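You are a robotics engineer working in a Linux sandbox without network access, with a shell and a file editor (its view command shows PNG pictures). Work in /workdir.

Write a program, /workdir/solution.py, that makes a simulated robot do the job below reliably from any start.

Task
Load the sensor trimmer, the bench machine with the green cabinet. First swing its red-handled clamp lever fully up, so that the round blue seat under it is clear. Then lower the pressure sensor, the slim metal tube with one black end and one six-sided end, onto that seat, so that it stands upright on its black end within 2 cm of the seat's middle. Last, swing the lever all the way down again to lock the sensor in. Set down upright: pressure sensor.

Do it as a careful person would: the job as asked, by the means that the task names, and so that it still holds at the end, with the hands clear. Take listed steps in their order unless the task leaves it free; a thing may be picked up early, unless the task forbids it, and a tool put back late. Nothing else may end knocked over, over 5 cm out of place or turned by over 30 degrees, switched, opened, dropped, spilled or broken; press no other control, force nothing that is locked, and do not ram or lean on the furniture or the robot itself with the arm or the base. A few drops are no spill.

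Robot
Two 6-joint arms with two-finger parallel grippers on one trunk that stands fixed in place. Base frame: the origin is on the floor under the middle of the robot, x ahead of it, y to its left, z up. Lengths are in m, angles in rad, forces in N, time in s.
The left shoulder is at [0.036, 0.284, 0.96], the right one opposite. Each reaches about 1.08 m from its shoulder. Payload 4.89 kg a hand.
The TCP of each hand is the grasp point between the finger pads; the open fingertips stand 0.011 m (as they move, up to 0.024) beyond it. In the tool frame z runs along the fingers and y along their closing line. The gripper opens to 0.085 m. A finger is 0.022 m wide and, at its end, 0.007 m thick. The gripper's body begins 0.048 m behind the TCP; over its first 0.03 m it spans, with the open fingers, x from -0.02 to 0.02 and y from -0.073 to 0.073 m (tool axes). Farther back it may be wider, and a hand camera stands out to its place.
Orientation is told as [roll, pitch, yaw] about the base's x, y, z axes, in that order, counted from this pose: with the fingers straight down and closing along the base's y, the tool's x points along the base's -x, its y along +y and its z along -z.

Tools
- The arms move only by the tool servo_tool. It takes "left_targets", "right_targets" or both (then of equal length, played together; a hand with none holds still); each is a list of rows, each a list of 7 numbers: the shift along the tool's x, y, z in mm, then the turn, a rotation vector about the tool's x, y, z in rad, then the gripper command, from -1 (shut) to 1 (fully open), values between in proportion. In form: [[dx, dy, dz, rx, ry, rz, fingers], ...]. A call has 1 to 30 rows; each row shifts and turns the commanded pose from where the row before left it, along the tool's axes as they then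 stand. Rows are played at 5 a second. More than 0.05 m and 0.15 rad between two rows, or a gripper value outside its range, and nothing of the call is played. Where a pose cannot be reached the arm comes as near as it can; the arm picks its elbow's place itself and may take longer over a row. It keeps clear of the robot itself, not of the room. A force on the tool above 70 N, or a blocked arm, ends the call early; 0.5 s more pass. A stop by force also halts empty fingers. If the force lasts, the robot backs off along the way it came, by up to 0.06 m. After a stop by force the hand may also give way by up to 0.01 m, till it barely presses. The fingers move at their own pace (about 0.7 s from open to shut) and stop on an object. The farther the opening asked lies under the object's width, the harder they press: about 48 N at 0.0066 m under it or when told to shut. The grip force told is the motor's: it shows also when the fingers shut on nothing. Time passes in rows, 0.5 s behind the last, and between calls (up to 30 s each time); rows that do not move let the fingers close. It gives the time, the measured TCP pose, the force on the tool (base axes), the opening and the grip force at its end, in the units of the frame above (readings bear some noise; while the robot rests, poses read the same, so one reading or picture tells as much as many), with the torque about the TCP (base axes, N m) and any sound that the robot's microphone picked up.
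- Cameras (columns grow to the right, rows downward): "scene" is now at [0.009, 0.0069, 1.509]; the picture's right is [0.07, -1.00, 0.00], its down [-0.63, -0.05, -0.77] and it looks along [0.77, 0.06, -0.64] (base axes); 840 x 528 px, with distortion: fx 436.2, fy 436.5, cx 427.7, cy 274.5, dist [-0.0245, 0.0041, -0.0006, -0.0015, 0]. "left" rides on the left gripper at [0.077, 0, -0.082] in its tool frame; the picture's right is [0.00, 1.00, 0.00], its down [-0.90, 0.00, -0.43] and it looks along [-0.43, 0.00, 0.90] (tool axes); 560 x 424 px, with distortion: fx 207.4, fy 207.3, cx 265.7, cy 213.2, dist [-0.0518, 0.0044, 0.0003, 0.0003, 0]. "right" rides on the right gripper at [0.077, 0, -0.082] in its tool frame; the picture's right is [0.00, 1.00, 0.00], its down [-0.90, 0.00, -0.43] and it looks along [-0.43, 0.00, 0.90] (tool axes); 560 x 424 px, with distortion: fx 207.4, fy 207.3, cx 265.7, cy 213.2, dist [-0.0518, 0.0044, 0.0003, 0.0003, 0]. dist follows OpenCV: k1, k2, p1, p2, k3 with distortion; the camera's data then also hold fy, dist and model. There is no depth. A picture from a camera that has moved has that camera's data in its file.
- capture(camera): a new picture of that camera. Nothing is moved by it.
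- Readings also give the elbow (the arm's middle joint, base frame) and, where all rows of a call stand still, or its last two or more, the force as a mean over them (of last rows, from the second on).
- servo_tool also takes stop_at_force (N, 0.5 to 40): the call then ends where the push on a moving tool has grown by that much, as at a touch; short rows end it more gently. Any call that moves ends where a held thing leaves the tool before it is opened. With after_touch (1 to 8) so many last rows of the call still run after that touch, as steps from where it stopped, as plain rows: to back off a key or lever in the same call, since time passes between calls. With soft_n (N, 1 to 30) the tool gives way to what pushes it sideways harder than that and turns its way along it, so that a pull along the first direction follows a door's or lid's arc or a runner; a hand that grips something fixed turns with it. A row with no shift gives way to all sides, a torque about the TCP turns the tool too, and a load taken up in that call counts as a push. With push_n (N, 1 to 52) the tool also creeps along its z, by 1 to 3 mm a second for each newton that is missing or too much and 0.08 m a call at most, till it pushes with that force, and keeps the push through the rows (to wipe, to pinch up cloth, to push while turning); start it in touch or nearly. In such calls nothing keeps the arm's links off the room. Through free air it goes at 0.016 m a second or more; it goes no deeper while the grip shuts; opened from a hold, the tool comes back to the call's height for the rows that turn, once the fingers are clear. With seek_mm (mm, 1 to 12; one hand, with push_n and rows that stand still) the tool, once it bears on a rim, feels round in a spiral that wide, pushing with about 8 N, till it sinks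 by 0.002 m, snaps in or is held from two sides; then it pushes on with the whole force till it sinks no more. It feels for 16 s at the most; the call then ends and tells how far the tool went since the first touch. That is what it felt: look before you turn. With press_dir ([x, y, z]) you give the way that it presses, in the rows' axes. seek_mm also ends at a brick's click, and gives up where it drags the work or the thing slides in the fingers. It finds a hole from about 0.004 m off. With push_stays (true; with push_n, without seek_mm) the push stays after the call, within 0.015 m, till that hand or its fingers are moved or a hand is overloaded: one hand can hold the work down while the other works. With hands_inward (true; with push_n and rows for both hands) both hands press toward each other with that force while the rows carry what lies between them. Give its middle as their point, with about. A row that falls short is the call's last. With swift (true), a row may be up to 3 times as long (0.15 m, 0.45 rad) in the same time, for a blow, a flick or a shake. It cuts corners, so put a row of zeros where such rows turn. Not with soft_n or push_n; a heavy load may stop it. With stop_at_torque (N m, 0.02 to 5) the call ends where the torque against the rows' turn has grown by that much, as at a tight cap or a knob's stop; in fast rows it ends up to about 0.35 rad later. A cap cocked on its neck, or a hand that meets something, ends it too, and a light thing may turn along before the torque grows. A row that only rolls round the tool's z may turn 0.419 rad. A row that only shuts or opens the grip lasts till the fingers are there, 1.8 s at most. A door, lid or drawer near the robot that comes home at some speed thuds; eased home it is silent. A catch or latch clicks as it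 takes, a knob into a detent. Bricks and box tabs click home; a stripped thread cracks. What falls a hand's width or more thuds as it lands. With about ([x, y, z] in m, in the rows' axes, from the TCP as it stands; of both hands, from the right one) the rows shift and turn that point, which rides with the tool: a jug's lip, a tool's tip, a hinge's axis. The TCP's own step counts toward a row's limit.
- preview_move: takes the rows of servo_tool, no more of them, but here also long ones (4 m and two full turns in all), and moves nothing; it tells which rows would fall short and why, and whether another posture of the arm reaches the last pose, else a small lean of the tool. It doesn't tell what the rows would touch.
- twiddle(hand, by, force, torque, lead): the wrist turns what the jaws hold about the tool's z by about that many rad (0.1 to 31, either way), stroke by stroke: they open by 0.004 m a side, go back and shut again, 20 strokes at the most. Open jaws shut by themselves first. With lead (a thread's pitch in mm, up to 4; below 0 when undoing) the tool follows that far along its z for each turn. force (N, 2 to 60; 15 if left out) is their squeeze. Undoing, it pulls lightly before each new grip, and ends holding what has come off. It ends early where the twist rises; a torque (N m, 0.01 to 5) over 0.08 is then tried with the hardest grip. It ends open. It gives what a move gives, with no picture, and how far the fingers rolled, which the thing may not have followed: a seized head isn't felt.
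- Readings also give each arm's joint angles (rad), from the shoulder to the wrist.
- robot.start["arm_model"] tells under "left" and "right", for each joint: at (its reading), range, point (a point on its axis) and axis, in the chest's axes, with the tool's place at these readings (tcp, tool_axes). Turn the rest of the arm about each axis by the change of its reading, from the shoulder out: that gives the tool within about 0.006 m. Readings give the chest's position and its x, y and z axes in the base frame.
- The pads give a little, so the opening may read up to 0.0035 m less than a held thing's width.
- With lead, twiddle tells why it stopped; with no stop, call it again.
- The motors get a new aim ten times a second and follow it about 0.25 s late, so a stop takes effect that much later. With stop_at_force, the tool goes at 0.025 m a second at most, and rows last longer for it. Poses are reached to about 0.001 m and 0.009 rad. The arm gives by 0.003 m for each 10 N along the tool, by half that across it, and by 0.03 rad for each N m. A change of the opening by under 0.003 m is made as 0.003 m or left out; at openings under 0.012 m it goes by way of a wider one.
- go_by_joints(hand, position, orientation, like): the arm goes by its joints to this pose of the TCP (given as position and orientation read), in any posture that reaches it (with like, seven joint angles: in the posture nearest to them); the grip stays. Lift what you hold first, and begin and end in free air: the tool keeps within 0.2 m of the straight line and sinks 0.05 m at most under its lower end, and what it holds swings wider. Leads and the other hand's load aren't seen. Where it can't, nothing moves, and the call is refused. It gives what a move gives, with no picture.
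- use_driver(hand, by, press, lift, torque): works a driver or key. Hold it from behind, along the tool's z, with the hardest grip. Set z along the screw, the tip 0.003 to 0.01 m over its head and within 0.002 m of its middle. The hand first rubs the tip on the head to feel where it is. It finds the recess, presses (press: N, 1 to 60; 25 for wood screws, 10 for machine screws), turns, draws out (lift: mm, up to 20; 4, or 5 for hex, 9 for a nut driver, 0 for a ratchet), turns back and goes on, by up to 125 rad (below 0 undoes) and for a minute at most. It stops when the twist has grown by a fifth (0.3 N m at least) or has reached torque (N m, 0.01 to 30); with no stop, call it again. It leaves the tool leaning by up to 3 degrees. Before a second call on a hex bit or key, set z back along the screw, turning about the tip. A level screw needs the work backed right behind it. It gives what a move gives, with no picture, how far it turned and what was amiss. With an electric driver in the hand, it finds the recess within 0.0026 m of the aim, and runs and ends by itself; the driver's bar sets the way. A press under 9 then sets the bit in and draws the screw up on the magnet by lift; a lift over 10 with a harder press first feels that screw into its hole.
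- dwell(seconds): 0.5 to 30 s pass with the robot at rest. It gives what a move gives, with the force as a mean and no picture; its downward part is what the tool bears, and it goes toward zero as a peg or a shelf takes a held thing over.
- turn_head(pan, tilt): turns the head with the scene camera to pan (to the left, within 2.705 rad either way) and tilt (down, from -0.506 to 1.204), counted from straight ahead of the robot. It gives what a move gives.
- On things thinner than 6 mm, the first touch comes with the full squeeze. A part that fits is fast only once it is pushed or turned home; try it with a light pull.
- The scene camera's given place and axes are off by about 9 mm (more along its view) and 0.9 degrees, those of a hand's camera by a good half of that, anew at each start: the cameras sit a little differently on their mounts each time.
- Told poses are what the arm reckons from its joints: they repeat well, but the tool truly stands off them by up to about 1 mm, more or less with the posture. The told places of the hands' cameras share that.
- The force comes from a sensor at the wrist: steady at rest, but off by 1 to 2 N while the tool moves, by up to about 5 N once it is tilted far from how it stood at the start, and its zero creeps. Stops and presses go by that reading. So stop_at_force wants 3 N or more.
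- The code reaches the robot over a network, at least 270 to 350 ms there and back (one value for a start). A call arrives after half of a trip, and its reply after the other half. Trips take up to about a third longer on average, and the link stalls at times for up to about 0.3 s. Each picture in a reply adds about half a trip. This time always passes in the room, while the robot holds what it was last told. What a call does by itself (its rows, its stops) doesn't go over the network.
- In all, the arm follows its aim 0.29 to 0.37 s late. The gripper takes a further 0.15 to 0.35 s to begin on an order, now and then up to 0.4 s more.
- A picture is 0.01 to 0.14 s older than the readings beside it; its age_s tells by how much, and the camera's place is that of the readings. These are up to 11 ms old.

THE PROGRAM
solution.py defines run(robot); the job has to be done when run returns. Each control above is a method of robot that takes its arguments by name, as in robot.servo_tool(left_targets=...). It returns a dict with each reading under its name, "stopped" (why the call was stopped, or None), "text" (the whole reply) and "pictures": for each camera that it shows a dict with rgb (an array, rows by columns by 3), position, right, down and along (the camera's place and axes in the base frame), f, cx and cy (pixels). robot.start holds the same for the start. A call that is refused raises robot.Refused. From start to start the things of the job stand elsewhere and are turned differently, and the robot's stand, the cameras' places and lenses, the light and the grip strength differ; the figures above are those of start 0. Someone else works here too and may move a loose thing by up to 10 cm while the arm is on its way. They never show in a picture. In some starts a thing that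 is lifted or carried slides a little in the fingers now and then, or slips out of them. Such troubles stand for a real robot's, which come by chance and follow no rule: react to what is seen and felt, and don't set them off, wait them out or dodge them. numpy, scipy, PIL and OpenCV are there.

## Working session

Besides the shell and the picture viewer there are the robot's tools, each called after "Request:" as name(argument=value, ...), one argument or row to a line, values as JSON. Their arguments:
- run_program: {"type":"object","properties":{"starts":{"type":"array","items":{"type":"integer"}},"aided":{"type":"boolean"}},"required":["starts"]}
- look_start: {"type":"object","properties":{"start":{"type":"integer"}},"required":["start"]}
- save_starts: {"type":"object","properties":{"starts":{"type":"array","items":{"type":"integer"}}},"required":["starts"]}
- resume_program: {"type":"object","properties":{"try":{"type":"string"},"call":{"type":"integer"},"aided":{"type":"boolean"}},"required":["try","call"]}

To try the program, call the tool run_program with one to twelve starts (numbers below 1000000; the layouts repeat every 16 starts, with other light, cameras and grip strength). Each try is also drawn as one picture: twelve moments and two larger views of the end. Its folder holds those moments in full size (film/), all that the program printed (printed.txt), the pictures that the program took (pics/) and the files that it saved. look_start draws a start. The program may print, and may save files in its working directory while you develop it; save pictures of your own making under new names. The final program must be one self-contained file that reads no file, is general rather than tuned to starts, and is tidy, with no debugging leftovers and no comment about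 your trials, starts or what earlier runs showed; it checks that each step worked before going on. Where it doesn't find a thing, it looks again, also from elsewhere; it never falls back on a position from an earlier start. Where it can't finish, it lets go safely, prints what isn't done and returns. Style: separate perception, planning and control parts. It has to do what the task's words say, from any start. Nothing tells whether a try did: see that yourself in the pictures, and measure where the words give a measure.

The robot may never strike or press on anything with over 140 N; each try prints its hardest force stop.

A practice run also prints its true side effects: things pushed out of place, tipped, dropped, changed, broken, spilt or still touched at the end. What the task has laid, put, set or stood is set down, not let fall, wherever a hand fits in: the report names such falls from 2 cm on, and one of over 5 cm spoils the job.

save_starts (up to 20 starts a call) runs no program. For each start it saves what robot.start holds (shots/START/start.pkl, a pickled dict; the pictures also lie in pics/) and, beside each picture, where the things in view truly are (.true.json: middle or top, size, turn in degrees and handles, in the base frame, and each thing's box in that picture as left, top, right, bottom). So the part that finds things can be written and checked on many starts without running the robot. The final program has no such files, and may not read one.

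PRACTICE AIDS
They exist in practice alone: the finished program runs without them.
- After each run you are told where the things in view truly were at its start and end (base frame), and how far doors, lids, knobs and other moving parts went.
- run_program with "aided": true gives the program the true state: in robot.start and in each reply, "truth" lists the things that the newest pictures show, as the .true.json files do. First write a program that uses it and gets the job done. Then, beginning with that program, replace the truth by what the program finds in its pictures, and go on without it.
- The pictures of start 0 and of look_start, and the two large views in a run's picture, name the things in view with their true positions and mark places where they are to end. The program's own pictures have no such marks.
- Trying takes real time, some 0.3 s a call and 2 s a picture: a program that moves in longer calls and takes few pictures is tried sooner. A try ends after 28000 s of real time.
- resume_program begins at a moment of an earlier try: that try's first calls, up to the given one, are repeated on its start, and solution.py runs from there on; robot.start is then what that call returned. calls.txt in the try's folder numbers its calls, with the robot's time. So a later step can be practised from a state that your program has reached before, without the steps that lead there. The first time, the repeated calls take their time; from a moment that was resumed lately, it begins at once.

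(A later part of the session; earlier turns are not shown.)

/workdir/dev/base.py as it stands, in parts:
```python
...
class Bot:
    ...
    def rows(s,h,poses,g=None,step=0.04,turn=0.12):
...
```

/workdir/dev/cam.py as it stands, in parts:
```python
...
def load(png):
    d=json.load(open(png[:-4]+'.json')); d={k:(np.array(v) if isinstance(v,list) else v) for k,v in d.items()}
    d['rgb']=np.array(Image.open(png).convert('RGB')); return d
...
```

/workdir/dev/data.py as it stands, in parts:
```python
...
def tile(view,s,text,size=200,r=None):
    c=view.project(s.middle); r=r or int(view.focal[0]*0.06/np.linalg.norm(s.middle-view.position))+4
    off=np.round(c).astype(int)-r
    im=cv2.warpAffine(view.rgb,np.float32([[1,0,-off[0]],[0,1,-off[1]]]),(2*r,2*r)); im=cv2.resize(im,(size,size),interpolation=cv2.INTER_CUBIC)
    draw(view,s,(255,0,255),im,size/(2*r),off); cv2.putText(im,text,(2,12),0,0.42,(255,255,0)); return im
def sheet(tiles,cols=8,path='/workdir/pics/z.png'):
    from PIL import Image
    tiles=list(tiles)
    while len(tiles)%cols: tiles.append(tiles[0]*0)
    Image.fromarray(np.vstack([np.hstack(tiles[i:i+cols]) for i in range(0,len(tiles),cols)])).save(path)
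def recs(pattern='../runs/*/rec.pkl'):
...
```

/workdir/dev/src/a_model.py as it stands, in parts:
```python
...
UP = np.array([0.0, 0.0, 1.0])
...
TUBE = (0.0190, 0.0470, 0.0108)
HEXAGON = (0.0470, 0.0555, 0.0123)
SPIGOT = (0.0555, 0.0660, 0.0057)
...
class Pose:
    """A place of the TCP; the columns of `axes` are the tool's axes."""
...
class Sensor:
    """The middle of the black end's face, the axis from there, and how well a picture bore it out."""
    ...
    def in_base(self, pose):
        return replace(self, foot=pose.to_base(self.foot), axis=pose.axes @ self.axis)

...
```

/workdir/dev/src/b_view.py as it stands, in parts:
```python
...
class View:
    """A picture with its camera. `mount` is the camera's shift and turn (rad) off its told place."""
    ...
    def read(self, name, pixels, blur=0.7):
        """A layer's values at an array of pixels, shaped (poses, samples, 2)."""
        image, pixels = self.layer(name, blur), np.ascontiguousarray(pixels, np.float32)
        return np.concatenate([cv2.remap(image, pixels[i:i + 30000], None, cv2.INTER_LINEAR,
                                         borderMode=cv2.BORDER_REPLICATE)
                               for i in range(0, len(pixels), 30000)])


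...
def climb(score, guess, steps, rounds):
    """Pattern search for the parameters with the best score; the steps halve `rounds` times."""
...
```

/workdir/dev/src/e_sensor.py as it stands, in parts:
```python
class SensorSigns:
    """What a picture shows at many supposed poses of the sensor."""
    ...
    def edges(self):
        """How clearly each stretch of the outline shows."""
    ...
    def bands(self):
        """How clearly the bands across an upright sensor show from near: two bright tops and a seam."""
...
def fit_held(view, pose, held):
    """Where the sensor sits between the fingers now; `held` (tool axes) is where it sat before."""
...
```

```bash
cd /workdir/dev; cat src/f_plan.py src/g_control.py
```

```text
# ----------------------------------------------------------------------------
# Planning
# ----------------------------------------------------------------------------

SAFE_HEIGHT = 0.11       # of the TCP over the seat, where the fingers pass over all loose things
CARRY_HEIGHT = 0.020     # of the sensor's foot over what it crosses
STAND_OFF = 0.10         # before a grip, along the fingers
LEVER_GRIP = 0.152       # from the pivot
# Lever strokes as (from, to, lean + lever angle): the hand turns with the lever and regrips between them.
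STROKES = ((0.0, 30.0, 50.0), (30.0, 60.0, 100.0), (60.0, LEVER_OPEN, 140.0))
# Camera places in the trimmer's axes as (x, y, z, lean, yaw); the first three are high ones.
SURVEY = ((-0.34, 0.08, 0.32, 5, 0), (-0.30, -0.14, 0.28, 28, 0), (-0.30, 0.14, 0.28, 10, 0),
          (-0.22, 0.12, 0.22, 20, -35), (-0.24, 0.0, 0.24, -5, 0), (-0.22, -0.12, 0.22, 20, 35),
          (-0.30, 0.0, 0.16, 40, 0))
SEARCH = tuple((x, y, 0.24, 12, 0) for x in (-0.38, -0.22) for y in (-0.05, -0.25, -0.42, 0.15, 0.30))


def steps_along(start, way, step=0.04, step_angle=6.0):
    """The poses on a way from `start`, in small even steps of position, lean and yaw."""
    poses = []
    for end in way:
        shift, angles = end.position - start.position, np.array([end.lean - start.lean, end.yaw - start.yaw])
        count = int(np.ceil(max(np.linalg.norm(shift) / step, np.linalg.norm(angles) / step_angle, 1)))
        poses += [Pose.leaning(start.position + share * shift, *([start.lean, start.yaw] + share * angles))
                  for share in np.arange(1, count + 1) / count]
        start = end
    return poses


class Arm:
    """One arm's kinematics, to tell what it can reach."""

    def __init__(self, start, side):
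        model = start["arm_model"][side]
        self.chest = Pose(np.array(start["chest position"]), np.array(start["chest axes"]).T)
        self.zero, self.points, self.axes = (np.array(model[key], float) for key in ("at", "point", "axis"))
        self.tool = Pose(np.array(model["tcp"]), np.array(model["tool_axes"]).T)
        low, high = np.array(model["range"], float).T
        margin = np.minimum(0.15, (high - low) / 2)
        self.low, self.high = low + margin, high - margin

    def forward(self, joints):
        """The tool's pose, and the Jacobian of its shift and its turn."""
        link, points, axes = self.chest, [], []
        turns = Rotation.from_rotvec(self.axes * (joints - self.zero)[:, None]).as_matrix()
        for point, axis, turned in zip(self.points, self.axes, turns):
            points.append(link.to_base(point))
            axes.append(link.axes @ axis)
            link = Pose(link.to_base(point - turned @ point), link.axes @ turned)
        tool = Pose(link.to_base(self.tool.position), link.axes @ self.tool.axes)
        return tool, np.c_[np.cross(axes, tool.position - np.array(points)), axes].T

    def follows(self, joints, poses):
        """Whether the arm can go from these joint angles through the poses."""
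        weights = np.array([1.0, 1.0, 1.0, 0.3, 0.3, 0.3])
        for pose in poses:
            for _ in range(12):
                tool, jacobian = self.forward(joints)
                error = weights * np.r_[pose.position - tool.position,
                                        Rotation.from_matrix(pose.axes @ tool.axes.T).as_rotvec()]
                if np.linalg.norm(error) < 0.001:
                    break
                jacobian = weights[:, None] * jacobian
                change = jacobian.T @ np.linalg.solve(jacobian @ jacobian.T + 1e-4 * np.eye(6), error)
                joints = np.clip(joints + np.clip(change, -0.2, 0.2), self.low, self.high)
            else:
                return False
        return True


@dataclass(frozen=True)
class Pick:
    """A way to take the sensor: the grip, the poses that follow it, and whether it is then upright."""
    grip: Pose
    opening: float
    onward: tuple
    upright: bool


class Planner:
    """Chooses poses and ways that the arm reaches and that keep the hand clear."""

    def __init__(self, hand, machine, views):
        self.hand, self.machine, self.views = hand, machine, views

    def obstacles(self):
        """The trimmer and the bench as boxes in the trimmer's axes."""
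        lever = PIVOT + np.linspace(0.0, HANDLE_SPAN[1] - 0.012, 9)[:, None] * direction(180.0, self.machine.lever)
        pad = PIVOT + 0.064 * direction(180.0, self.machine.lever) + 0.018 * direction(180.0, self.machine.lever - 90)
        return np.concatenate([
            FIXTURES, np.stack([lever - 0.012, lever + 0.012], 1), [[pad - 0.016, pad + 0.016]],
            [[[BENCH_X[0], -2.0, -0.2], [1.0, 2.0, BENCH_TOP]],
             [[PLATE_X[0], PLATE_Y[0], -0.2], [PLATE_X[1], PLATE_Y[1], PLATE_TOP]],
             [[-SEAT_RADIUS, -SEAT_RADIUS, -0.2], [SEAT_RADIUS, SEAT_RADIUS, 0.0]]]])

    def hand_points(self, poses, gap):
        points = np.concatenate([box_points(box, np.ptp(box, axis=0).min() * 0.6) for box in hand_boxes(gap)])
        return np.concatenate([pose.to_base(points) for pose in poses])

    def clearance(self, poses, gap):
        return box_distances(self.machine.to_own(self.hand_points(poses, gap)), self.obstacles()).min()

    def unknown(self, poses, gap):
        """How much of the hand passes low over the bench where no view has shown it to be free."""
        points = self.hand_points(poses, gap + 0.010)
        x, y, z = self.machine.to_own(points).T
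        by_plate = (x > PLATE_X[0] - 0.03) & (y > PLATE_Y[0] - 0.02) & (y < PLATE_Y[1] + 0.02)
        points = points[(z < BENCH_TOP + 0.09) & (x > BENCH_X[0] + 0.03) & ~by_plate]
        return int(np.sum(~np.any([view.sees_through(points) for view in self.views], 0)))

    def reaches(self, way):
        return self.hand.arm.follows(self.hand.joints, steps_along(self.hand.aim, way, 0.06, 12.0))

    def way_to(self, goal, then=()):
        """A way over the loose things to the goal, from which the arm can go on as given; or None."""
        def raised(pose):
            return pose.shifted(max(0.0, self.machine.seat[2] + SAFE_HEIGHT - pose.position[2]) * UP)

        start = raised(self.hand.aim)
        for via in ([], [self.rest()]):
            across = [*via, raised(goal)]
            if self.clearance(steps_along(start, across, 0.03, 12.0), FULL_GAP) > 0.008:
                if self.reaches([start, *across, goal, *then]):
                    return [start, *across, goal]
        return None

    def first_way(self, goals):
        return next(filter(None, map(self.way_to, goals)), None)

    def rest(self):
        return Pose.leaning(self.machine.to_base([-0.26, 0.0, 0.24]), 20.0, self.machine.yaw)

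    def camera_at(self, x, y, z, lean, yaw):
        return Pose.placing(CAMERA_IN_TOOL, self.machine.to_base([x, y, z]), lean, self.machine.yaw + yaw)

    def way_to_see(self, point):
        """A way to a good, near view of a point on the bench or the trimmer."""
        own = self.machine.to_own(point)
        return self.first_way(self.camera_at(*(own - 0.22 * direction(yaw, slant - 90.0)), slant - 15.0, yaw)
                              for yaw in (0.0, -25.0, 25.0, -50.0, 50.0) for slant in (42.0, 50.0))

    def way_to_see_lever(self):
        sides = (1, -1) if self.hand.side == "left" else (-1, 1)
        return self.first_way(self.camera_at(-0.24, 0.15 * side, 0.22, 52.0, -30.0 * side) for side in sides)

    def on_handle(self, angle, stroke):
        return Pose.leaning(self.machine.lever_point(angle, LEVER_GRIP), stroke[2] - angle, self.machine.yaw)

    def arc(self, stroke, start, end):
        return [self.on_handle(angle, stroke) for angle in np.linspace(start, end, 2 + int(abs(end - start) / 3))[1:]]

    def standing_picks(self, sensor):
        for yaw, lean, height, opening in itertools.product((0, -20, 20, -40, 40, -65, 65), (35.0, 30.0),
                                                            (0.036, 0.044), (0.060, 0.044)):
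            grip = Pose.leaning(sensor.at(height), lean, self.machine.yaw + yaw)
            yield Pick(grip, opening, (grip.shifted(CARRY_HEIGHT * UP),), True)

    def raising_picks(self, sensor):
        """Grips on a lying sensor from over its six-sided end; a quarter turn then stands it up."""
        for lean, opening, yaw in itertools.product((-50.0, -45.0, -55.0), (0.050, 0.038), (0.0, -30.0, 30.0)):
            grip = Pose.leaning(sensor.at(0.041) + 0.015 * UP, lean, heading_of(sensor.axis))
            lifted = grip.shifted(0.050 * UP)
            upright = Pose.leaning(lifted.position, lean + 90.0, self.machine.yaw + yaw)
            yield Pick(grip, opening, (lifted, upright), True)

    def turning_picks(self, sensor):
        """Grips from above that lay a lying sensor where, and as, a raising grip can take it."""
        heading = heading_of(sensor.axis)
        for place, goal in itertools.product(([-0.10, -0.09], [-0.24, -0.09]), (120, -120, 90, -90)):
            middle = self.machine.to_base([*place, 0.0])
            middle[2] = self.machine.ground(middle) + SENSOR_RADIUS
            axis = direction(self.machine.yaw + goal)
            if not any(map(self.fits, self.raising_picks(Sensor(middle - axis * SENSOR_LENGTH / 2, axis)))):
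                continue
            for offset, lean in itertools.product((0, 180, 90, -90), (0.0, 20.0)):
                opening = 0.044 if offset % 180 == 0 else FULL_GAP
                grip = Pose.leaning(sensor.middle + 0.015 * UP, lean, wrapped(heading + offset))
                level = max(sensor.middle[2], middle[2]) + 0.050
                over = Pose.leaning([*middle[:2], level], lean, wrapped(heading_of(axis) + offset))
                yield Pick(grip, opening, (grip.shifted((level - grip.position[2]) * UP), over), False)

    def fits(self, pick):
        """Whether the hand keeps clear of the trimmer and the arm reaches all of a pick."""
        stand_off = pick.grip.backed(STAND_OFF)
        return (self.clearance(steps_along(stand_off, [pick.grip], 0.02), pick.opening) > 0.002
                and self.clearance(steps_along(pick.grip, pick.onward, 0.03, 12.0), 2 * SENSOR_RADIUS) > 0.002
                and self.way_to(stand_off, [pick.grip, *pick.onward]) is not None)

    def pick(self, sensor, skip=0):
        """The first fitting pick in space seen to be free (after `skip` others), else the least doubtful."""
        picks = (itertools.chain(self.raising_picks(sensor), self.turning_picks(sensor))
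                 if sensor.lying else self.standing_picks(sensor))
        doubtful = []
        for pick in filter(self.fits, picks):
            doubt = self.unknown([pick.grip, pick.grip.backed(0.03), *pick.onward], pick.opening)
            if doubt == 0 and skip == 0:
                return pick
            skip -= doubt == 0
            doubtful.append((doubt, pick))
        if not doubtful:
            raise Failure("the hand cannot get at the sensor")
        return min(doubtful, key=lambda entry: entry[0])[1]

    def route(self, foot):
        """Points on the way to the seat: along the bench, then in from the front, clear of the controls."""
        x, y, _ = self.machine.to_own(foot)
        lane = PLATE_X[0] - 0.05
        if self.machine.ground(foot) < self.machine.seat[2] + PLATE_TOP - 0.001:
            corners = [(min(x, lane), y), (lane, np.clip(y, -0.08, 0.03)), (-0.07, 0.0)]
        else:
            corners = [(min(x, -0.07), np.clip(y, -0.08, 0.03))] if np.hypot(x, y) > 0.06 else []
        points = [np.array([x, y])]
        for corner in np.array([*corners, (0.0, 0.0)]):
            count = int(np.ceil(np.linalg.norm(corner - points[-1]) / 0.08))
            points += list(np.linspace(points[-1], corner, count + 1)[1:])
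        return [self.machine.to_base([*point, 0.0]) for point in points[1:] or points]

    def highest_near(self, points, radius):
        """The height of the highest thing of the trimmer or the bench, but the post, round some points."""
        round_them = (points[:, None] + radius * np.r_[direction(np.arange(0, 360, 30)), [np.zeros(3)]]).reshape(-1, 3)
        x, y, _ = self.machine.to_own(round_them).T
        tops = [high[2] for low, high in FIXTURES[1:3]
                if np.any((x > low[0]) & (x < high[0]) & (y > low[1]) & (y < high[1]))]
        return max([self.machine.ground(round_them).max(), *(self.machine.seat[2] + top for top in tops)])

    def level_place(self, foot):
        """The nearest place with level ground all round it, to stand the sensor on for a new grip."""
        for radius, heading in itertools.product(np.arange(0.0, 0.1, 0.01), (180, 0, 135, -135, 90, -90)):
            place = foot + radius * direction(self.machine.yaw + heading)
            lowest = self.machine.ground(place + 0.03 * direction(np.arange(0, 360, 30))).min()
            if self.highest_near(place[None], 0.03) - lowest < 0.001:
                return place
        return foot

    def carrying(self, held, goal):
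        """Poses that bring the held sensor upright, to its carrying height, and over the goal."""
        aim = self.hand.aim
        foot = aim.to_base(held.foot)
        height = self.highest_near(np.linspace(foot, goal, 8), 0.018) + CARRY_HEIGHT
        ways = []
        for share, yaw in itertools.product((1.0, 0.5, 0.0), self.machine.yaw + np.array([0, -20, 20, -40, 40, -65, 65])):
            lean = aim.lean + share * (np.clip(upright_lean(held), 15.0, 48.0) - aim.lean)
            way = [Pose.placing(held.foot, [*foot[:2], height], lean, aim.yaw),
                   Pose.placing(held.foot, [*goal[:2], height], lean, yaw)]
            poses = steps_along(way[0], way[1:], 0.03, 12.0)
            if self.clearance(poses, 2 * SENSOR_RADIUS) > 0.002 and self.reaches(way):
                ways.append((self.unknown(poses, 2 * SENSOR_RADIUS), way))
                if ways[-1][0] == 0:
                    break
        if not ways:
            raise Failure("there is no clear way to carry the sensor")
        return min(ways, key=lambda entry: entry[0])[1]


def upright_lean(held):
    """The hand's lean at which the held sensor is upright."""
    return float(np.degrees(np.arctan2(-held.axis[0], -held.axis[2])))


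def held_badly(held):
    """Whether the sensor has slid or tipped so far in the fingers that it wants a new grip."""
    return -held.foot @ held.axis > 0.052 or not 24.0 < upright_lean(held) < 49.0


# ----------------------------------------------------------------------------
# Control
# ----------------------------------------------------------------------------

class Hand:
    """One hand with its camera. `aim` is its commanded pose, from which the rows count."""

    def __init__(self, robot, side):
        self.robot, self.side, self.reply = robot, side, robot.start
        self.arm = Arm(robot.start, side)
        self.aim, self.opening, self.mount = self.pose, FULL_GAP, NO_MOUNT_ERROR

    def reading(self, name):
        return np.array(self.reply[f"{self.side}_{name}"], float)

    @property
    def pose(self):
        turned = Rotation.from_euler("xyz", self.reading("orientation")).as_matrix()
        return Pose(self.reading("position"), turned @ STRAIGHT_DOWN)

    @property
    def joints(self):
        return self.reading("joint angles")

    @property
    def force(self):
        return self.reading("wrist_force")

    @property
    def gap(self):
        return float(self.reading("finger_gap"))

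    @property
    def clicked(self):
        return "click" in str(self.reply.get("heard"))

    def move(self, way, step=0.04, **options):
        """Moves through the poses; False where the robot stopped on the way."""
        rows = []
        for pose in steps_along(self.aim, way, step):
            shift = (pose.position - self.aim.position) @ self.aim.axes
            turned = Rotation.from_matrix(self.aim.axes.T @ pose.axes).as_rotvec()
            rows.append([*(1000 * shift).tolist(), *turned.tolist(), 2 * self.opening / FULL_GAP - 1])
            self.aim = pose
        for first in range(0, len(rows), 30):
            self.reply = self.robot.servo_tool(**{f"{self.side}_targets": rows[first:first + 30]}, **options)
            if self.reply["stopped"]:
                self.aim = self.pose
                return False
        return True

    def go(self, way, step=0.04):
        """Moves through free air and makes sure that the hand got there."""
        if not way:
            raise Failure("the arm cannot get where it should")
        goal = way[-1]
        for _ in range(2):
            if not self.move(way, step):
                raise Failure(f"the arm was stopped: {self.reply['stopped']}")
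            if np.linalg.norm(self.pose.position - goal.position) < 0.004:
                return
            self.aim, way = self.pose, [goal]
        raise Failure("the arm falls short")

    def feel(self, way, force, step=0.005):
        """Moves slowly; False where it met that force, or lost what it held, on the way."""
        return self.move(way, step, stop_at_force=force)

    def set_gap(self, opening):
        self.opening = opening
        self.move([self.aim])

    def look(self, hide_fingers=True):
        view = View(self.robot.capture(camera=self.side)["pictures"][self.side], self.mount)
        return view.hide_fingers(self.pose, self.gap) if hide_fingers else view


class LeverControl:
    """Swings the clamp lever by its handle."""

    OPENING = 0.042

    def __init__(self, hand, planner):
        self.hand, self.planner = hand, planner

    def swing(self, up):
        """Swings the lever from where it is to its upper stop, or down into its latch."""
        hand, angle = self.hand, float(np.clip(self.planner.machine.lever, 0.0, LEVER_OPEN))
        strokes = ([stroke for stroke in STROKES if stroke[1] > angle + 2] or STROKES[-1:] if up else
                   [stroke for stroke in STROKES[::-1] if stroke[0] < angle - 2] or STROKES[:1])
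        hand.opening = self.OPENING
        hand.go(self.planner.way_to(self.planner.on_handle(angle, strokes[0]).backed(0.08)))
        for stroke in strokes:
            self.grip(angle, stroke)
            start, angle = angle, stroke[1] if up else max(stroke[0], 4.0)
            if not hand.move(self.planner.arc(stroke, start, angle)):
                raise Failure("the lever does not move")
            if stroke is strokes[-1]:
                angle = self.push_to_stop(stroke) if up else self.latch(stroke)
            hand.set_gap(self.OPENING)
        self.planner.machine = replace(self.planner.machine, lever=angle)
        hand.go([hand.aim.backed(0.08)])

    def grip(self, angle, stroke):
        if not self.hand.feel([self.planner.on_handle(angle, stroke)], 15.0):
            raise Failure("the fingers met something at the lever's handle")
        self.hand.set_gap(0.0)
        if abs(self.hand.gap - 2 * HANDLE_RADIUS) > 0.005:
            raise Failure("the fingers missed the lever's handle")

    def push_to_stop(self, stroke):
        """Goes on past the lever's upper end until the hand feels the stop."""
        before = self.hand.force
        for angle in LEVER_OPEN + np.arange(1.5, 8.0, 1.5):
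            moved = self.hand.move([self.planner.on_handle(angle, stroke)])
            if not moved or (before - self.hand.force) @ direction(self.planner.machine.yaw) > 10.0:
                break
        return LEVER_OPEN

    def latch(self, stroke):
        """Presses the lever down by degrees until it has clicked and rests firmly on its stop."""
        hand, clicked = self.hand, False
        for angle in np.arange(2.0, -14.0, -1.0):
            moved = hand.move([Pose(self.planner.on_handle(angle, stroke).position,
                                    self.planner.on_handle(max(angle, 0.0), stroke).axes)])
            clicked = clicked or hand.clicked
            if not moved or hand.force[2] > (15.0 if clicked else 52.0):
                break
        hand.move([self.planner.on_handle(-1.0, stroke)])
        return 0.0


class SensorControl:
    """Takes the sensor, carries it and sets it down. `held` is its pose in the tool's axes."""

    def __init__(self, hand, planner):
        self.hand, self.planner, self.held = hand, planner, None
        self.last_place, self.blocked_grips, self.regrips = None, 0, 0

    def bring_on(self, sensor):
        """Takes the sensor and sets it down again: on the seat if it can, else better placed for that."""
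        pick = self.planner.pick(sensor, self.blocked_grips)
        self.take(sensor, pick)
        if not self.hand.feel(pick.onward, 10.0):
            self.check_hold()
            raise Failure("the sensor met something as it was lifted")
        if pick.upright:
            self.carry()
        self.set_down()

    def take(self, sensor, pick):
        """Closes in on the sensor, looking again on the way, and grips it."""
        hand, grip = self.hand, pick.grip
        hand.opening = pick.opening
        hand.go(self.planner.way_to(grip.backed(STAND_OFF), [grip]))
        for distance in (0.05, 0.0, None):
            seen = fit_resting(hand.look(), self.planner.machine, sensor)
            if seen.score < POSSIBLE or level_distance(seen.middle, sensor.middle) > 0.008:
                raise Failure("the sensor is no longer where it was")
            if distance is None:
                break
            grip, sensor = grip.shifted((seen.middle - sensor.middle) * [1, 1, 0]), seen
            if not hand.feel([grip.backed(distance)], 8.0):
                self.blocked_grips += 1
                raise Failure("the fingers met something at the sensor")
        hand.set_gap(0.0)
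        held = seen.in_tool(hand.pose)
        self.held = replace(held, foot=held.foot - [0.0, held.middle[1], 0.0])
        self.check_hold()

    def check_hold(self):
        self.last_place = self.hand.pose.to_base(self.held.middle)
        if self.hand.gap < 0.006:
            self.held = None
            raise Failure("the sensor is not in the fingers")

    def look_at_hold(self):
        self.check_hold()
        if abs(self.held.axis[1]) < 0.5:
            self.held = fit_held(self.hand.look(hide_fingers=False), self.hand.pose, self.held)

    def carry(self):
        """Carries the sensor to the seat by short legs, or to level ground if the grip has gone bad."""
        for goal in self.planner.route(self.hand.aim.to_base(self.held.foot)):
            self.look_at_hold()
            regrip = held_badly(self.held) and self.regrips < 2
            if regrip:
                self.regrips += 1
                goal = self.planner.level_place(self.hand.aim.to_base(self.held.foot))
            self.carry_to(goal)
            if regrip:
                break
        self.look_at_hold()
        self.carry_to(goal)

    def carry_to(self, goal):
        for _ in range(3):
            if self.hand.feel(self.planner.carrying(self.held, goal), 8.0):
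                return
            self.look_at_hold()
        raise Failure("the sensor meets something on its way")

    def height(self):
        """How far the held sensor's lowest part is over the ground under it."""
        sensor = self.held.in_base(self.hand.pose)
        lowest = min(sensor.foot[2], sensor.at(SENSOR_LENGTH)[2]) - SENSOR_RADIUS * np.sin(np.radians(sensor.tilt))
        return lowest - self.planner.machine.ground(sensor.middle)

    def set_down(self):
        """Lowers the sensor until it touches, lets go and backs off."""
        hand = self.hand
        for _ in range(3):
            touched = not hand.feel([hand.aim.shifted(-(max(self.height(), 0.0) + 0.010) * UP)], 4.0, 0.003)
            self.check_hold()
            if touched and self.height() < 0.004:
                break
            self.look_at_hold()
        self.held = None
        hand.set_gap(min(hand.gap + 0.028, FULL_GAP))
        hand.go([hand.aim.backed(0.08)], 0.015)
```

```bash
cd /workdir/dev; cat src/h_job.py spy.py data.py train.py lg.sh t_held.py; ls /workdir/runs
```

```text
# ----------------------------------------------------------------------------
# The job
# ----------------------------------------------------------------------------

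HEAD_POSES = ((0.0, 0.70), (0.5, 0.70), (-0.5, 0.70), (0.0, 0.45), (1.0, 0.60), (-1.0, 0.60))


class Job:
    """The steps in their order, each checked before the next."""

    def __init__(self, robot):
        self.robot = robot
        self.hands = {side: Hand(robot, side) for side in ("left", "right")}
        self.hand = self.planner = self.lever = self.sensor = None
        self.done = 0

    @property
    def undone(self):
        return ("swing the lever up", "stand the sensor on the seat", "swing the lever down")[self.done:]

    def do(self):
        self.survey(self.spot_trimmer())
        hint = next(filter(None, (find_sensor(view, self.planner.machine) for view in self.planner.views)), None)
        for _ in range(2):
            self.done = 0
            self.swing_lever(up=True)
            self.done = 1
            hint = self.load_sensor(hint)
            self.done = 2
            view = self.swing_lever(up=False)
            if self.still_seated(view, hint):
                self.done = 3
                self.hand.go(self.planner.way_to(self.planner.rest()))
                return
        self.done = 1
        raise Failure("the sensor does not stay on the seat")

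    def park(self, hand):
        """Moves a hand out to its own side, level, out of the way and of the scene camera's view."""
        outward = 1.0 if hand.side == "left" else -1.0
        hand.go([Pose(np.array([0.38, 0.46 * outward, hand.aim.position[2]]), hand.aim.axes)])

    def spot_trimmer(self):
        """Where the trimmer roughly is, by the scene camera."""
        machine, score = spot_machine(View(self.robot.start["pictures"]["scene"]))
        for pan, tilt in HEAD_POSES:
            if score > 0.25:
                break
            for hand in self.hands.values():
                self.park(hand)
            self.robot.turn_head(pan=pan, tilt=tilt)
            machine, score = spot_machine(View(self.robot.capture(camera="scene")["pictures"]["scene"]))
        if score <= 0.25:
            raise Failure("the trimmer is not to be seen")
        return machine

    def survey(self, rough):
        """Looks at the trimmer from several sides, to learn the camera's mount and the trimmer's pose."""
        idle, side = ("right", "left") if rough.seat[1] > 0.03 else ("left", "right")
        self.park(self.hands[idle])
        hand = self.hand = self.hands[side]
        planner = self.planner = Planner(hand, rough, [])
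        self.lever, self.sensor = LeverControl(hand, planner), SensorControl(hand, planner)
        shots, confirmed = [], False
        for place in SURVEY:
            if len(shots) == 3 and not confirmed:
                raise Failure("the hand's camera does not show the trimmer")
            way = planner.way_to(planner.camera_at(*place))
            if way:
                hand.go(way)
                view = hand.look()
                shots.append((view.picture, hand.pose, hand.gap))
                if not confirmed:
                    machine, score = spot_machine(view)
                    confirmed = score > 0.25 and np.linalg.norm(machine.seat - rough.seat) < 0.15
                    planner.machine = machine if confirmed else rough
        if len(shots) < 4:
            raise Failure("the trimmer is out of reach")
        hand.mount = find_mount([picture for picture, _, _ in shots])[0]
        planner.views = [View(picture, hand.mount).hide_fingers(pose, gap) for picture, pose, gap in shots]
        guess, _ = max((spot_machine(view) for view in planner.views[:3]), key=lambda found: found[1])
        planner.machine, score = fit_machine(planner.views, guess or planner.machine,
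                                             [(3.0, [0.004, 0.004, 0.004, 2, 0]), (1.2, [0.001, 0.001, 0.001, 1, 0])])
        if score < 0.25:
            raise Failure("the trimmer's pose is not clear")

    def look_at_lever(self):
        self.hand.opening = FULL_GAP
        self.hand.go(self.planner.way_to_see_lever())
        view = self.hand.look()
        self.planner.machine = replace(self.planner.machine, lever=lever_angle(view, self.planner.machine))
        return view

    def swing_lever(self, up):
        """Swings the lever until a picture shows it at its end; gives that picture."""
        for _ in range(3):
            try:
                self.lever.swing(up)
            except Failure as trouble:
                print(f"Trying again: {trouble}.")
                self.let_go()
            view = self.look_at_lever()
            angle = self.planner.machine.lever
            if angle > LEVER_OPEN - 4.0 if up else angle < 1.5:
                return view
        raise Failure(f"the lever stays at {angle:.0f} degrees")

    def load_sensor(self, hint):
        """Moves the sensor until a picture shows it upright in the middle of the seat."""
        for attempt in range(10):
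            sensor = self.find_sensor(hint)
            off_centre = level_distance(sensor.foot, self.planner.machine.seat)
            if not sensor.lying and off_centre < (0.009 if attempt < 4 else 0.015):
                return sensor
            self.sensor.last_place = sensor.middle
            try:
                self.sensor.bring_on(sensor)
            except Failure as trouble:
                print(f"Trying again: {trouble}.")
                self.let_go()
            hint = Sensor(self.sensor.last_place - UP * SENSOR_LENGTH / 2, UP)
        raise Failure("the sensor could not be stood on the seat")

    def find_sensor(self, hint):
        """The sensor, as a near view bears it out: first where it was last seen, then all over the bench."""
        self.hand.opening = FULL_GAP
        for place in (None, *SEARCH):
            if place:
                way = self.planner.way_to(self.planner.camera_at(*place))
                if not way:
                    continue
                self.hand.go(way)
                hint = find_sensor(self.hand.look(), self.planner.machine)
            for _ in range(3):
                way = hint and self.planner.way_to_see(hint.middle)
                if not way:
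                    break
                self.hand.go(way)
                view = self.hand.look()
                self.planner.views.append(view)
                sensor = find_sensor(view, self.planner.machine)
                if sensor and sensor.score > LIKELY and level_distance(sensor.middle, hint.middle) < 0.04:
                    return sensor
                hint = sensor
        raise Failure("the sensor is not to be found")

    def still_seated(self, view, sensor):
        seen = fit_resting(view, self.planner.machine, sensor)
        print("final", seen.score)
        return level_distance(seen.foot, self.planner.machine.seat) < 0.018 and seen.score > -6

    def let_go(self):
        """Sets down what the hand holds, opens it and takes it clear."""
        hand = self.hand
        if hand is None:
            return
        if self.sensor.held is not None:
            try:
                return self.sensor.set_down()
            except Failure:
                self.sensor.held = None
        if hand.gap < 0.006:
            hand.feel([hand.aim.shifted(0.04 * UP)], 15.0)
        hand.set_gap(max(hand.opening, 0.045))
        hand.aim = hand.pose
        hand.feel([hand.aim.backed(0.08)], 15.0)


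def run(robot):
    job = Job(robot)
    try:
        job.do()
        print("Done: the sensor stands on the seat and the lever is down.")
    except (Failure, robot.Refused) as trouble:
        job.let_go()
        print(f"Stopped: {trouble}. Not done: {'; '.join(job.undone) or 'take the hand further back'}.")


# ---- dev only: records calls, pictures and truth ----
import pickle as _pk, sys as _sys, time as _time, traceback as _tb
_real_run = run
_LOG = open('log.txt', 'w')
def _p(*a): print(*a, file=_LOG); _LOG.flush()
np.set_printoptions(precision=1, suppress=True, linewidth=200)
def _truth(rep, name):
    T = rep.get('truth') or []
    if isinstance(T, dict): T = T.get('things', [])
    return next((t for t in T if t['name'] == name), None)
class _Spy:
    def __init__(s, r):
        s.r = r; s.start = r.start; s.Refused = r.Refused; s.D = []; s.n = 0; s.S = _truth(r.start, 'pressure sensor'); s.L = _truth(r.start, 'sensor trimmer clamp lever'); s.last = r.start; s.job = None
        s.N = np.array(s.L['pivot']) - [0.064, 0, 0.101] if s.L else None
    def where(s):
        return '/'.join(f.name for f in _tb.extract_stack()[:-2] if f.name not in ('run', 'do', '<module>', 'move', 'look', '_real_run', '_run_code', '_run_module_as_main', 'load_sensor', 'swing_lever', 'bring_on'))[-36:]
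    def note(s, r):
        s.n += 1; s.S = _truth(r, 'pressure sensor') or s.S; s.L = _truth(r, 'sensor trimmer clamp lever') or s.L
        return ('| L %.1f S %s %d' % (s.L['now'], (np.array(s.S['centre']) - s.N) * 1000, s.S['tilt'])) if s.N is not None and s.S else ''
    def servo_tool(s, **k):
        r = s.last = s.r.servo_tool(**k); h = 'left' if 'left_targets' in k else 'right'; t = s.note(r)
        _p(s.n, '%.0fs' % r['clock'], s.where(), len(k[h + '_targets']), np.array(r[h + '_position']) * 1000, 'F', np.array(r[h + '_wrist_force']), 'gap %.1f' % (r[h + '_finger_gap'] * 1000), (r['stopped'] or '')[28:75], r.get('heard', ''), t)
        return r
    def turn_head(s, **k): r = s.r.turn_head(**k); s.note(r); return r
    def capture(s, camera):
        r = s.r.capture(camera=camera); t = s.note(r); _p(s.n, 'capture', s.where(), t)
        if camera != 'scene':
            H = s.job.hands[camera]
            s.D.append(dict(n=s.n, tag=s.where(), pic=r['pictures'][camera], sensor=s.S, seen=_truth(r, 'pressure sensor') is not None, lever=s.L and s.L['now'], tool=(H.pose.position, H.pose.axes), gap=H.gap, N=s.N, hand=camera))
        return r
def run(robot):
    spy = _Spy(robot); G = globals()
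    def wrap(name, show):
        f = G[name]
        def g(*a, **k):
            t = _time.time(); r = f(*a, **k)
            if _sys._getframe(1).f_code.co_name != 'resting_candidates': _p('   ', name, show(r, *a), '%.1fs' % (_time.time() - t))
            return r
        G[name] = g
    def err(p, ref): return (p - np.array(ref)) * 1000 if ref is not None else p * 1000
    def sens(r, *a): return r and ('lying %.0f' % heading_of(r.axis) if r.lying else 'up', 'score %.1f' % r.score, 'err', err(r.middle, spy.S and spy.S['centre']))
    wrap('find_sensor', sens); wrap('fit_resting', sens); wrap('lever_angle', lambda r, *a: r)
    wrap('find_mount', lambda r, *a: (r[0][:3] * 1000, np.degrees(r[0][3:]), r[1]))
    for n in ('spot_machine', 'fit_machine'): wrap(n, lambda r, *a: r[0] and (err(r[0].seat, spy.N), 'yaw %.1f' % r[0].yaw, '%.2f' % r[1]))
    wrap('fit_held', lambda r, v, pose, h: ('score %.2f' % r.score, 'grip at %.1f' % (-r.foot @ r.axis * 1000), 'lean %.1f' % upright_lean(r), 'tilt %.1f' % r.in_base(pose).tilt, 'err', err(r.in_base(pose).middle, spy.S and spy.S['centre'])))
    init = Job.__init__
    def ji(self, r): init(self, r); spy.job = self
    Job.__init__ = ji
    if 'meddle' in G: meddle(spy)
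    try: _real_run(spy)
    except Exception: _p(_tb.format_exc()); raise
    finally:
        J = spy.job
        if J.planner: _pk.dump(dict(D=spy.D, mount=J.hand.mount, seat=J.planner.machine.seat, yaw=J.planner.machine.yaw), open('rec.pkl', 'wb'))
def dataset():
    ref=pickle.load(open('/workdir/dev/ref2.pkl','rb')); out=[]
    for f in ref:
        for d in pickle.load(open(f,'rb')):
            if d['tag'] in('held','ly_scene'): continue
            d['view']=View(d['pic'],ref[f]).hide_fingers(Pose(*d['tool']),d['gap']); d['m']=Machine(d['N'],0.0); d['name']=f[17:19]+d['tag']; out.append(d)
    return out
def draw(view,s,col,img,k,off):
    for lo,hi,r in (FOOT,TUBE,HEXAGON,SPIGOT):
        for p in join(outline(view,(s.foot+lo*s.axis)[None],s.axis[None],hi-lo,r).values())[0][0]:
            cv2.circle(img,tuple(int(x) for x in np.round((p-off+0.5)*k-0.5)),1,col,-1)
def tile(view,s,text,size=200,r=None):
    c=view.project(s.middle); r=r or int(view.focal[0]*0.06/np.linalg.norm(s.middle-view.position))+4
    off=np.round(c).astype(int)-r
    im=cv2.warpAffine(view.rgb,np.float32([[1,0,-off[0]],[0,1,-off[1]]]),(2*r,2*r)); im=cv2.resize(im,(size,size),interpolation=cv2.INTER_CUBIC)
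    draw(view,s,(255,0,255),im,size/(2*r),off); cv2.putText(im,text,(2,12),0,0.42,(255,255,0)); return im
def sheet(tiles,cols=8,path='/workdir/pics/z.png'):
    from PIL import Image
    tiles=list(tiles)
    while len(tiles)%cols: tiles.append(tiles[0]*0)
    Image.fromarray(np.vstack([np.hstack(tiles[i:i+cols]) for i in range(0,len(tiles),cols)])).save(path)
def recs(pattern='../runs/*/rec.pkl'):
    for f in sorted(glob.glob(pattern)):
        R=pickle.load(open(f,'rb'))
        for d in R['D']:
            if d['N'] is None: continue
            d['name']=f.split('/')[-2].replace('start','')+':%d'%d['n']; d['m']=Machine(R['seat'],R['yaw']); d['pose']=Pose(*d['tool']); d['held']='look_at_hold' in d['tag']; d['mount']=R['mount']
            d['view']=View(d['pic'],R['mount'])
            if not d['held']: d['view'].hide_fingers(d['pose'],d['gap'])
            yield d
exec(open('lib.py').read()); exec(open('data.py').read())
import sys,os
from scipy.optimize import minimize
rng=np.random.default_rng(0)
def truth_pose(d):
    v=d['view']; S=d['sensor']; c=np.array(S['centre']); ly=S['tilt']>45
    if not ly: return np.r_[c[:2],0.]
    if 'heading' in d: h=d['heading']
    else:
        hs=np.array([S['yaw']+90*k for k in range(4)]); ax=direction(hs); cu=SensorSigns(v,c-0.033*ax,ax,1.6).cues()
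        h=hs[np.argmax(cu[:,:10].sum(1))]
    return np.r_[(c-0.024*direction(h))[:2],h]
def visible(v,s):
    pts=np.array([s.at(a)+o for a in (0,0.033,0.066) for o in 0.014*np.r_[np.eye(3),-np.eye(3)]])
    return v.shows(v.project(pts)).all() and np.linalg.norm(s.middle-v.position)<0.48
def fit(X,y,w,lam):
    sg=np.array([1]*13+[1,-1,-1,-1,-1]); X1=np.c_[X,np.ones(len(X))]
    def f(p):
        z=X1@p*(2*y-1); return (w*np.logaddexp(0,-z)).sum()+lam*(p[:-1]**2).sum(), X1.T@(-w*(2*y-1)/(1+np.exp(z)))+2*lam*np.r_[p[:-1],0]
    return minimize(f,np.zeros(X1.shape[1]),jac=True,method='L-BFGS-B',bounds=[(0,None)]*10+[(None,None)]*(X1.shape[1]-10)).x
if __name__=='__main__':
  DS=dataset(); pool=pickle.load(open('pool.pkl','rb')) if os.path.exists('pool.pkl') else []; rep=[]; t=time.time()
  first=not pool
  for i,d in enumerate(DS):
    v=d['view']; m=d['m']; ly=d['sensor']['tilt']>45
    if 10<d['sensor']['tilt']<80: continue
    row=truth_pose(d); T=Sensor(*[a[0] for a in resting(m,row[None],ly)]); vis=visible(v,T) and in_good_view(v,T.at(0.009),ly)
    if vis and first:
        s=fit_resting(v,m,T)
        if np.linalg.norm(s.middle-T.middle)<0.006:
            for j in range(6):
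                r=row.copy(); r[:2]=s.at(0.009)[:2]; r[2]=heading_of(s.axis) if ly else 0
                if j: r+=rng.normal(size=3)*[0.0008,0.0008,3*ly]
                pool.append((d['name'][:2],ly,1,SensorSigns(v,*resting(m,r[None],ly),1.0 if j<3 else 1.6).cues()[0]))
        else: print('drift',i,d['name'],(s.middle-T.middle)*1000)
    ok=None; no=None
    for l in (False,True):
        for s in sorted(resting_candidates(v,m,l,6),key=lambda s:-s.score):
            e=np.linalg.norm(s.middle-T.middle)
            if l==ly and e<0.007 and s.axis@T.axis>0.9: ok=ok or s
            elif e>0.014 or l!=ly or s.axis@T.axis<0.8:
                pool.append((d['name'][:2],l,0,SensorSigns(v,s.foot[None],s.axis[None]).cues()[0]))
                if no is None or s.score>no.score: no=s
    rep.append((i,d['name'],vis,ly,ok and ok.score,no and no.score,ok and (ok.middle-T.middle)*1000,tile(v,ok or T,'T %s %.1f'%(d['name'],ok.score if ok else -99)),no and tile(v,no,'F %s %.1f'%(d['name'],no.score))))
    v._layers.clear(); v.__dict__.pop('balanced',None)
  print('%.2fs each'%((time.time()-t)/len(DS))); pickle.dump(pool,open('pool.pkl','wb'))
  for ly in (False,True):
    R=[r for r in rep if r[2] and r[3]==ly]; print('lying' if ly else 'standing',len(R),'missed',[r[:2] for r in R if r[4] is None],'true pct',np.percentile([r[4] for r in R if r[4] is not None],[0,5,25,50]),'wrong',sum(r[4] is not None and r[5] is not None and r[5]>r[4] for r in R),'err',np.mean([r[6] for r in R if r[4] is not None],0),np.std([r[6] for r in R if r[4] is not None],0))
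  print('false',np.percentile([r[5] for r in rep if r[5] is not None],[50,90,99,100]))
  sheet([r[8] for r in sorted([r for r in rep if r[5] is not None],key=lambda r:-r[5])[:16]]+[r[7] for r in sorted([r for r in rep if r[2]],key=lambda r:-99 if r[4] is None else r[4])[:16]])
  out=''
  for ly,nm in ((False,'STANDING'),(True,'LYING')):
    P=[p for p in pool if p[1]==ly]; X=np.array([p[3] for p in P]); y=np.array([p[2] for p in P]); w=np.where(y==1,0.5/y.sum(),0.5/(1-y).sum()*4)
    W=fit(X,y,w,1e-4); out+='%s_WEIGHTS = np.array(%s)\n'%(nm,[round(float(x),1) for x in W]); print(nm,y.sum(),len(y),W)
  open('src/e_b_weights.py','w').write(out)
#!/bin/sh
# the sensor part of a log
awk '/lever_angle/{n++; if(n==1){next}} n==1' /workdir/runs/$1/log.txt | grep -v ' capture \| swing' | sed "s/array//g; s/'//g; s/| L [0-9.]* /|/; s/carry\/carry_to/c/; s/  */ /g" | cut -c1-170
exec(open('lib.py').read()); exec(open('data.py').read())
H=[d for d in recs() if d['held'] and d['gap']>0.006]
ref=pickle.load(open('ref2.pkl','rb'))
for f in ref:
    for i,d in enumerate([d for d in pickle.load(open(f,'rb')) if d['tag']=='held']):
        d['view']=View(d['pic'],ref[f]); d['pose']=Pose(*d['tool']); d['name']=f[17:19]+'h%d'%i
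        if d['gap']>0.006 and abs(d['pose'].lean-35)<3: H.append(d)
E=[];T=[]
for d in H:
    ax=np.array([-np.sin(np.radians(35)),0,-np.cos(np.radians(35))]); g=Sensor(-0.036*ax,ax)
    r=fit_held(d['view'],d['pose'],g); b=r.in_base(d['pose']); e=(b.middle-d['sensor']['centre'])*1000
    E.append([*e,b.tilt-d['sensor']['tilt'],r.score])
    if np.linalg.norm(e)>4 or abs(E[-1][3])>4 or d['sensor']['tilt']>8: print(d['name'],e,'tilt %.1f vs %d'%(b.tilt,d['sensor']['tilt']),'%.2f'%r.score); T.append(tile(d['view'],b,d['name']))
    d['view']._layers.clear()
E=np.array(E); print(len(E),np.median(E,0),E.std(0),E[:,4].min())
if T: sheet(T[:24])
002_start0
003_start0
004_start0
005_start0
006_start1
006_start2
006_start3
006_start4
006_start5
006_start6
006_start7
006_start8
007_start10
007_start11
007_start12
007_start13
007_start14
007_start15
007_start16
007_start20
007_start21
007_start9
008_start0
009_start14
009_start15
009_start3
009_start6
```

```bash
cd /workdir/dev; cat lib.py; cat > t_b.py <<'E'
exec(open('lib.py').read()); exec(open('data.py').read())
H=[d for d in recs() if d['held'] and d['gap']>0.006]
print(len(H))
T=[]
for d in H[::max(1,len(H)//6)][:6]:
    ax=np.array([-np.sin(np.radians(35)),0,-np.cos(np.radians(35))]); g=Sensor(-0.036*ax,ax)
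    r=fit_held(d['view'],d['pose'],g); b=r.in_base(d['pose']); e=(b.middle-d['sensor']['centre'])*1000
    print(d['name'],e,b.tilt,d['sensor']['tilt'],b.axis,r.score)
    T.append(tile(d['view'],b,d['name'],size=450,r=85))
sheet(T,3)
E
python3 t_b.py
```

```text
import glob,pickle,time,json
exec(''.join(open(f).read() for f in sorted(glob.glob('/workdir/dev/src/*.py'))))
np.set_printoptions(precision=2,suppress=True,linewidth=200)
46
008_0:44 [ 0.3   0.84 -0.3 ] 2.0008848418628187 0 [0.03 0.   1.  ] 7.5321299731731415
009_14:44 [0.49 0.05 0.05] 2.106870276532805 0 [ 0.04 -0.    1.  ] 5.965361951291561
009_14:59 [ 0.53  0.87 -0.24] 7.70987100884699 5 [0.13 0.   0.99] 6.571587947010994
009_15:65 [ 0.05 -0.74 -0.51] 4.440335220951507 2 [ 0.08 -0.    1.  ] 7.467395210266114
009_3:65 [0.86 0.8  0.78] 3.196854007189547 1 [ 0.06 -0.    1.  ] 7.2530715525150296
009_3:144 [0.85 1.46 0.71] 3.7123338141146367 2 [ 0.06 -0.    1.  ] 7.527925664186478
```

View /workdir/pics/z.png

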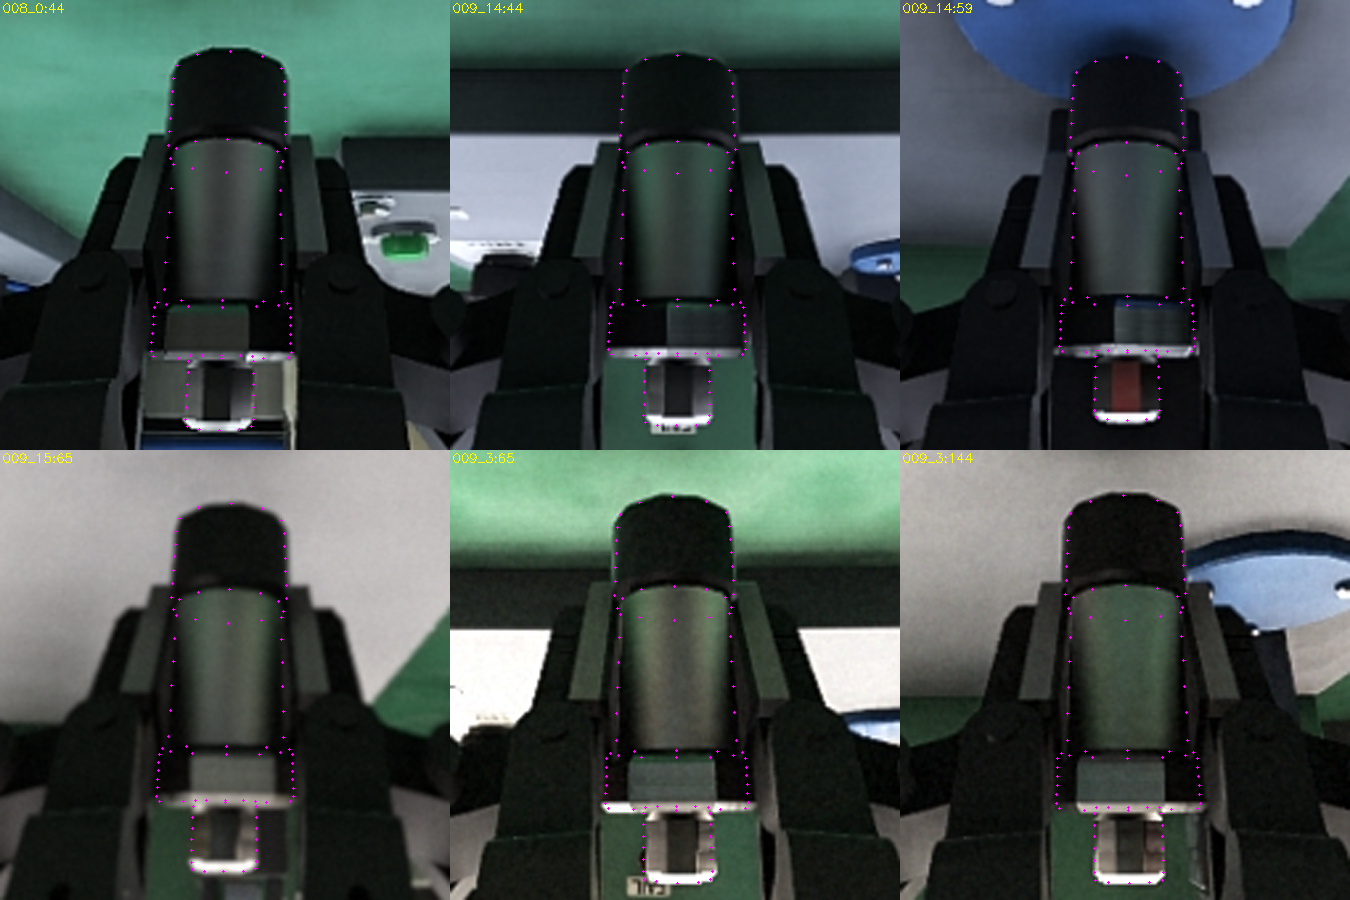

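```bash
cd /workdir/dev; nproc; cat > t_b.py <<'E'
exec(open('lib.py').read()); exec(open('data.py').read())
import sys
from multiprocessing import Pool
H=[d for d in recs() if d['held'] and d['gap']>0.006]
ref=pickle.load(open('ref2.pkl','rb'))
for f in ref:
    for i,d in enumerate([d for d in pickle.load(open(f,'rb')) if d['tag']=='held']):
        d['view']=View(d['pic'],ref[f]); d['pose']=Pose(*d['tool']); d['name']=f[17:19]+'h%d'%i
        if d['gap']>0.006 and abs(d['pose'].lean-35)<3: H.append(d)
H=[d for d in H if d['sensor']['tilt']<1][::2]
print(len(H))
# per-cue best tilt / along-offset at the true pose
def local(d,W):
    c=np.array(d['sensor']['centre']); y=d['pose'].axes[:,1]; x=np.cross(y,UP)
    def sc(rows):
        t=np.radians(rows[:,3:]); ax=np.cos(t)*UP+np.sin(t)*x; mid=c+rows[:,:3]@np.array([UP,x,y])
        s=SensorSigns(d['view'],mid-ax*0.033,ax); return np.c_[s.edges(),s.bands()]@W
    return climb(sc,np.zeros(4),[0.001,0.002,0.001,2.],4)
for k in [None,0,4,5,7,8,9,10,11]:
    W=HELD_WEIGHTS.copy()
    if k is not None:
        W[k]=0
        if k==0: W[1]=0
    E=np.array([local(d,W)[0] for d in H])*[1000,1000,1000,1]
    print(k,E.mean(0),E.std(0))
# profile of each cue along the axis
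for k in [4,5,7,8,9,10,11]:
    offs=np.arange(-0.003,0.0031,0.0002); B=[]
    for d in H:
        c=np.array(d['sensor']['centre']); feet=c+(offs[:,None]-0.033)*UP
        s=SensorSigns(d['view'],feet,np.tile(UP,(len(offs),1))); B.append(offs[np.argmax(np.c_[s.edges(),s.bands()][:,k])])
    print(k,np.median(B)*1000,np.std(B)*1000)
E
python3 t_b.py
```

```text
2
30
None [0.1  0.53 0.23 3.  ] [0.83 0.77 0.88 0.91]
0 [0.1  0.41 0.34 3.12] [0.82 0.71 0.9  0.85]
4 [0.1  0.43 0.24 3.23] [0.83 0.88 0.88 1.28]
5 [0.09 1.   0.17 2.9 ] [0.84 1.11 0.92 0.97]
7 [0.09 0.57 0.17 2.93] [0.86 0.78 0.84 0.88]
8 [0.1  0.48 0.24 3.27] [0.8  0.8  0.86 0.78]
9 [0.24 0.27 0.25 2.7 ] [0.82 0.88 0.88 0.97]
10 [0.1  0.54 0.23 2.98] [0.84 0.77 0.88 0.92]
11 [0.06 0.53 0.27 1.21] [0.81 0.74 0.86 2.2 ]
4 -0.1999999999999988 1.0839434179574752
5 0.40000000000000147 0.9272180613713984
7 0.2000000000000014 1.3397346337573313
8 1.3010426069826053e-15 0.8729006561777556
9 -0.1999999999999988 0.8189152716992293
10 0.8000000000000017 0.8538540078178865
11 0.9000000000000017 0.8008051503885883
```

```bash
cd /workdir/dev; python3 - <<'E'
s=open('t_b.py').read()
s=s[:s.index('for k in [None')]+'''
for a,b,c in ((0.019,0.048,0.056),(0.0193,0.048,0.0563),(0.019,0.0478,0.056),(0.019,0.0483,0.056)):
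    FOOT=(0.001,a,0.012);TUBE=(a,b,0.0108);HEXAGON=(b,c,0.0123);SPIGOT=(c,0.066,0.0057)
    R=[local(d,HELD_WEIGHTS) for d in H]
    E=np.array([r[0] for r in R])*[1000,1000,1000,1]
    print(a,b,c,E.mean(0),E.std(0),np.mean([r[1] for r in R]))
'''
open('t_c.py','w').write(s)
E
python3 t_c.py
```

```text
30
0.019 0.048 0.056 [ 0.07  0.38  0.23 -0.29] [0.81 0.78 0.84 0.92] 7.40788400568068
0.0193 0.048 0.0563 [ 0.09 -0.09  0.24 -0.3 ] [0.8  0.82 0.86 0.9 ] 7.413672494528195
0.019 0.0478 0.056 [0.08 0.4  0.23 0.26] [0.8  0.85 0.86 0.86] 7.41138578341653
0.019 0.0483 0.056 [ 0.03  0.33  0.25 -1.13] [0.88 0.82 0.84 0.98] 7.390265703474483
```

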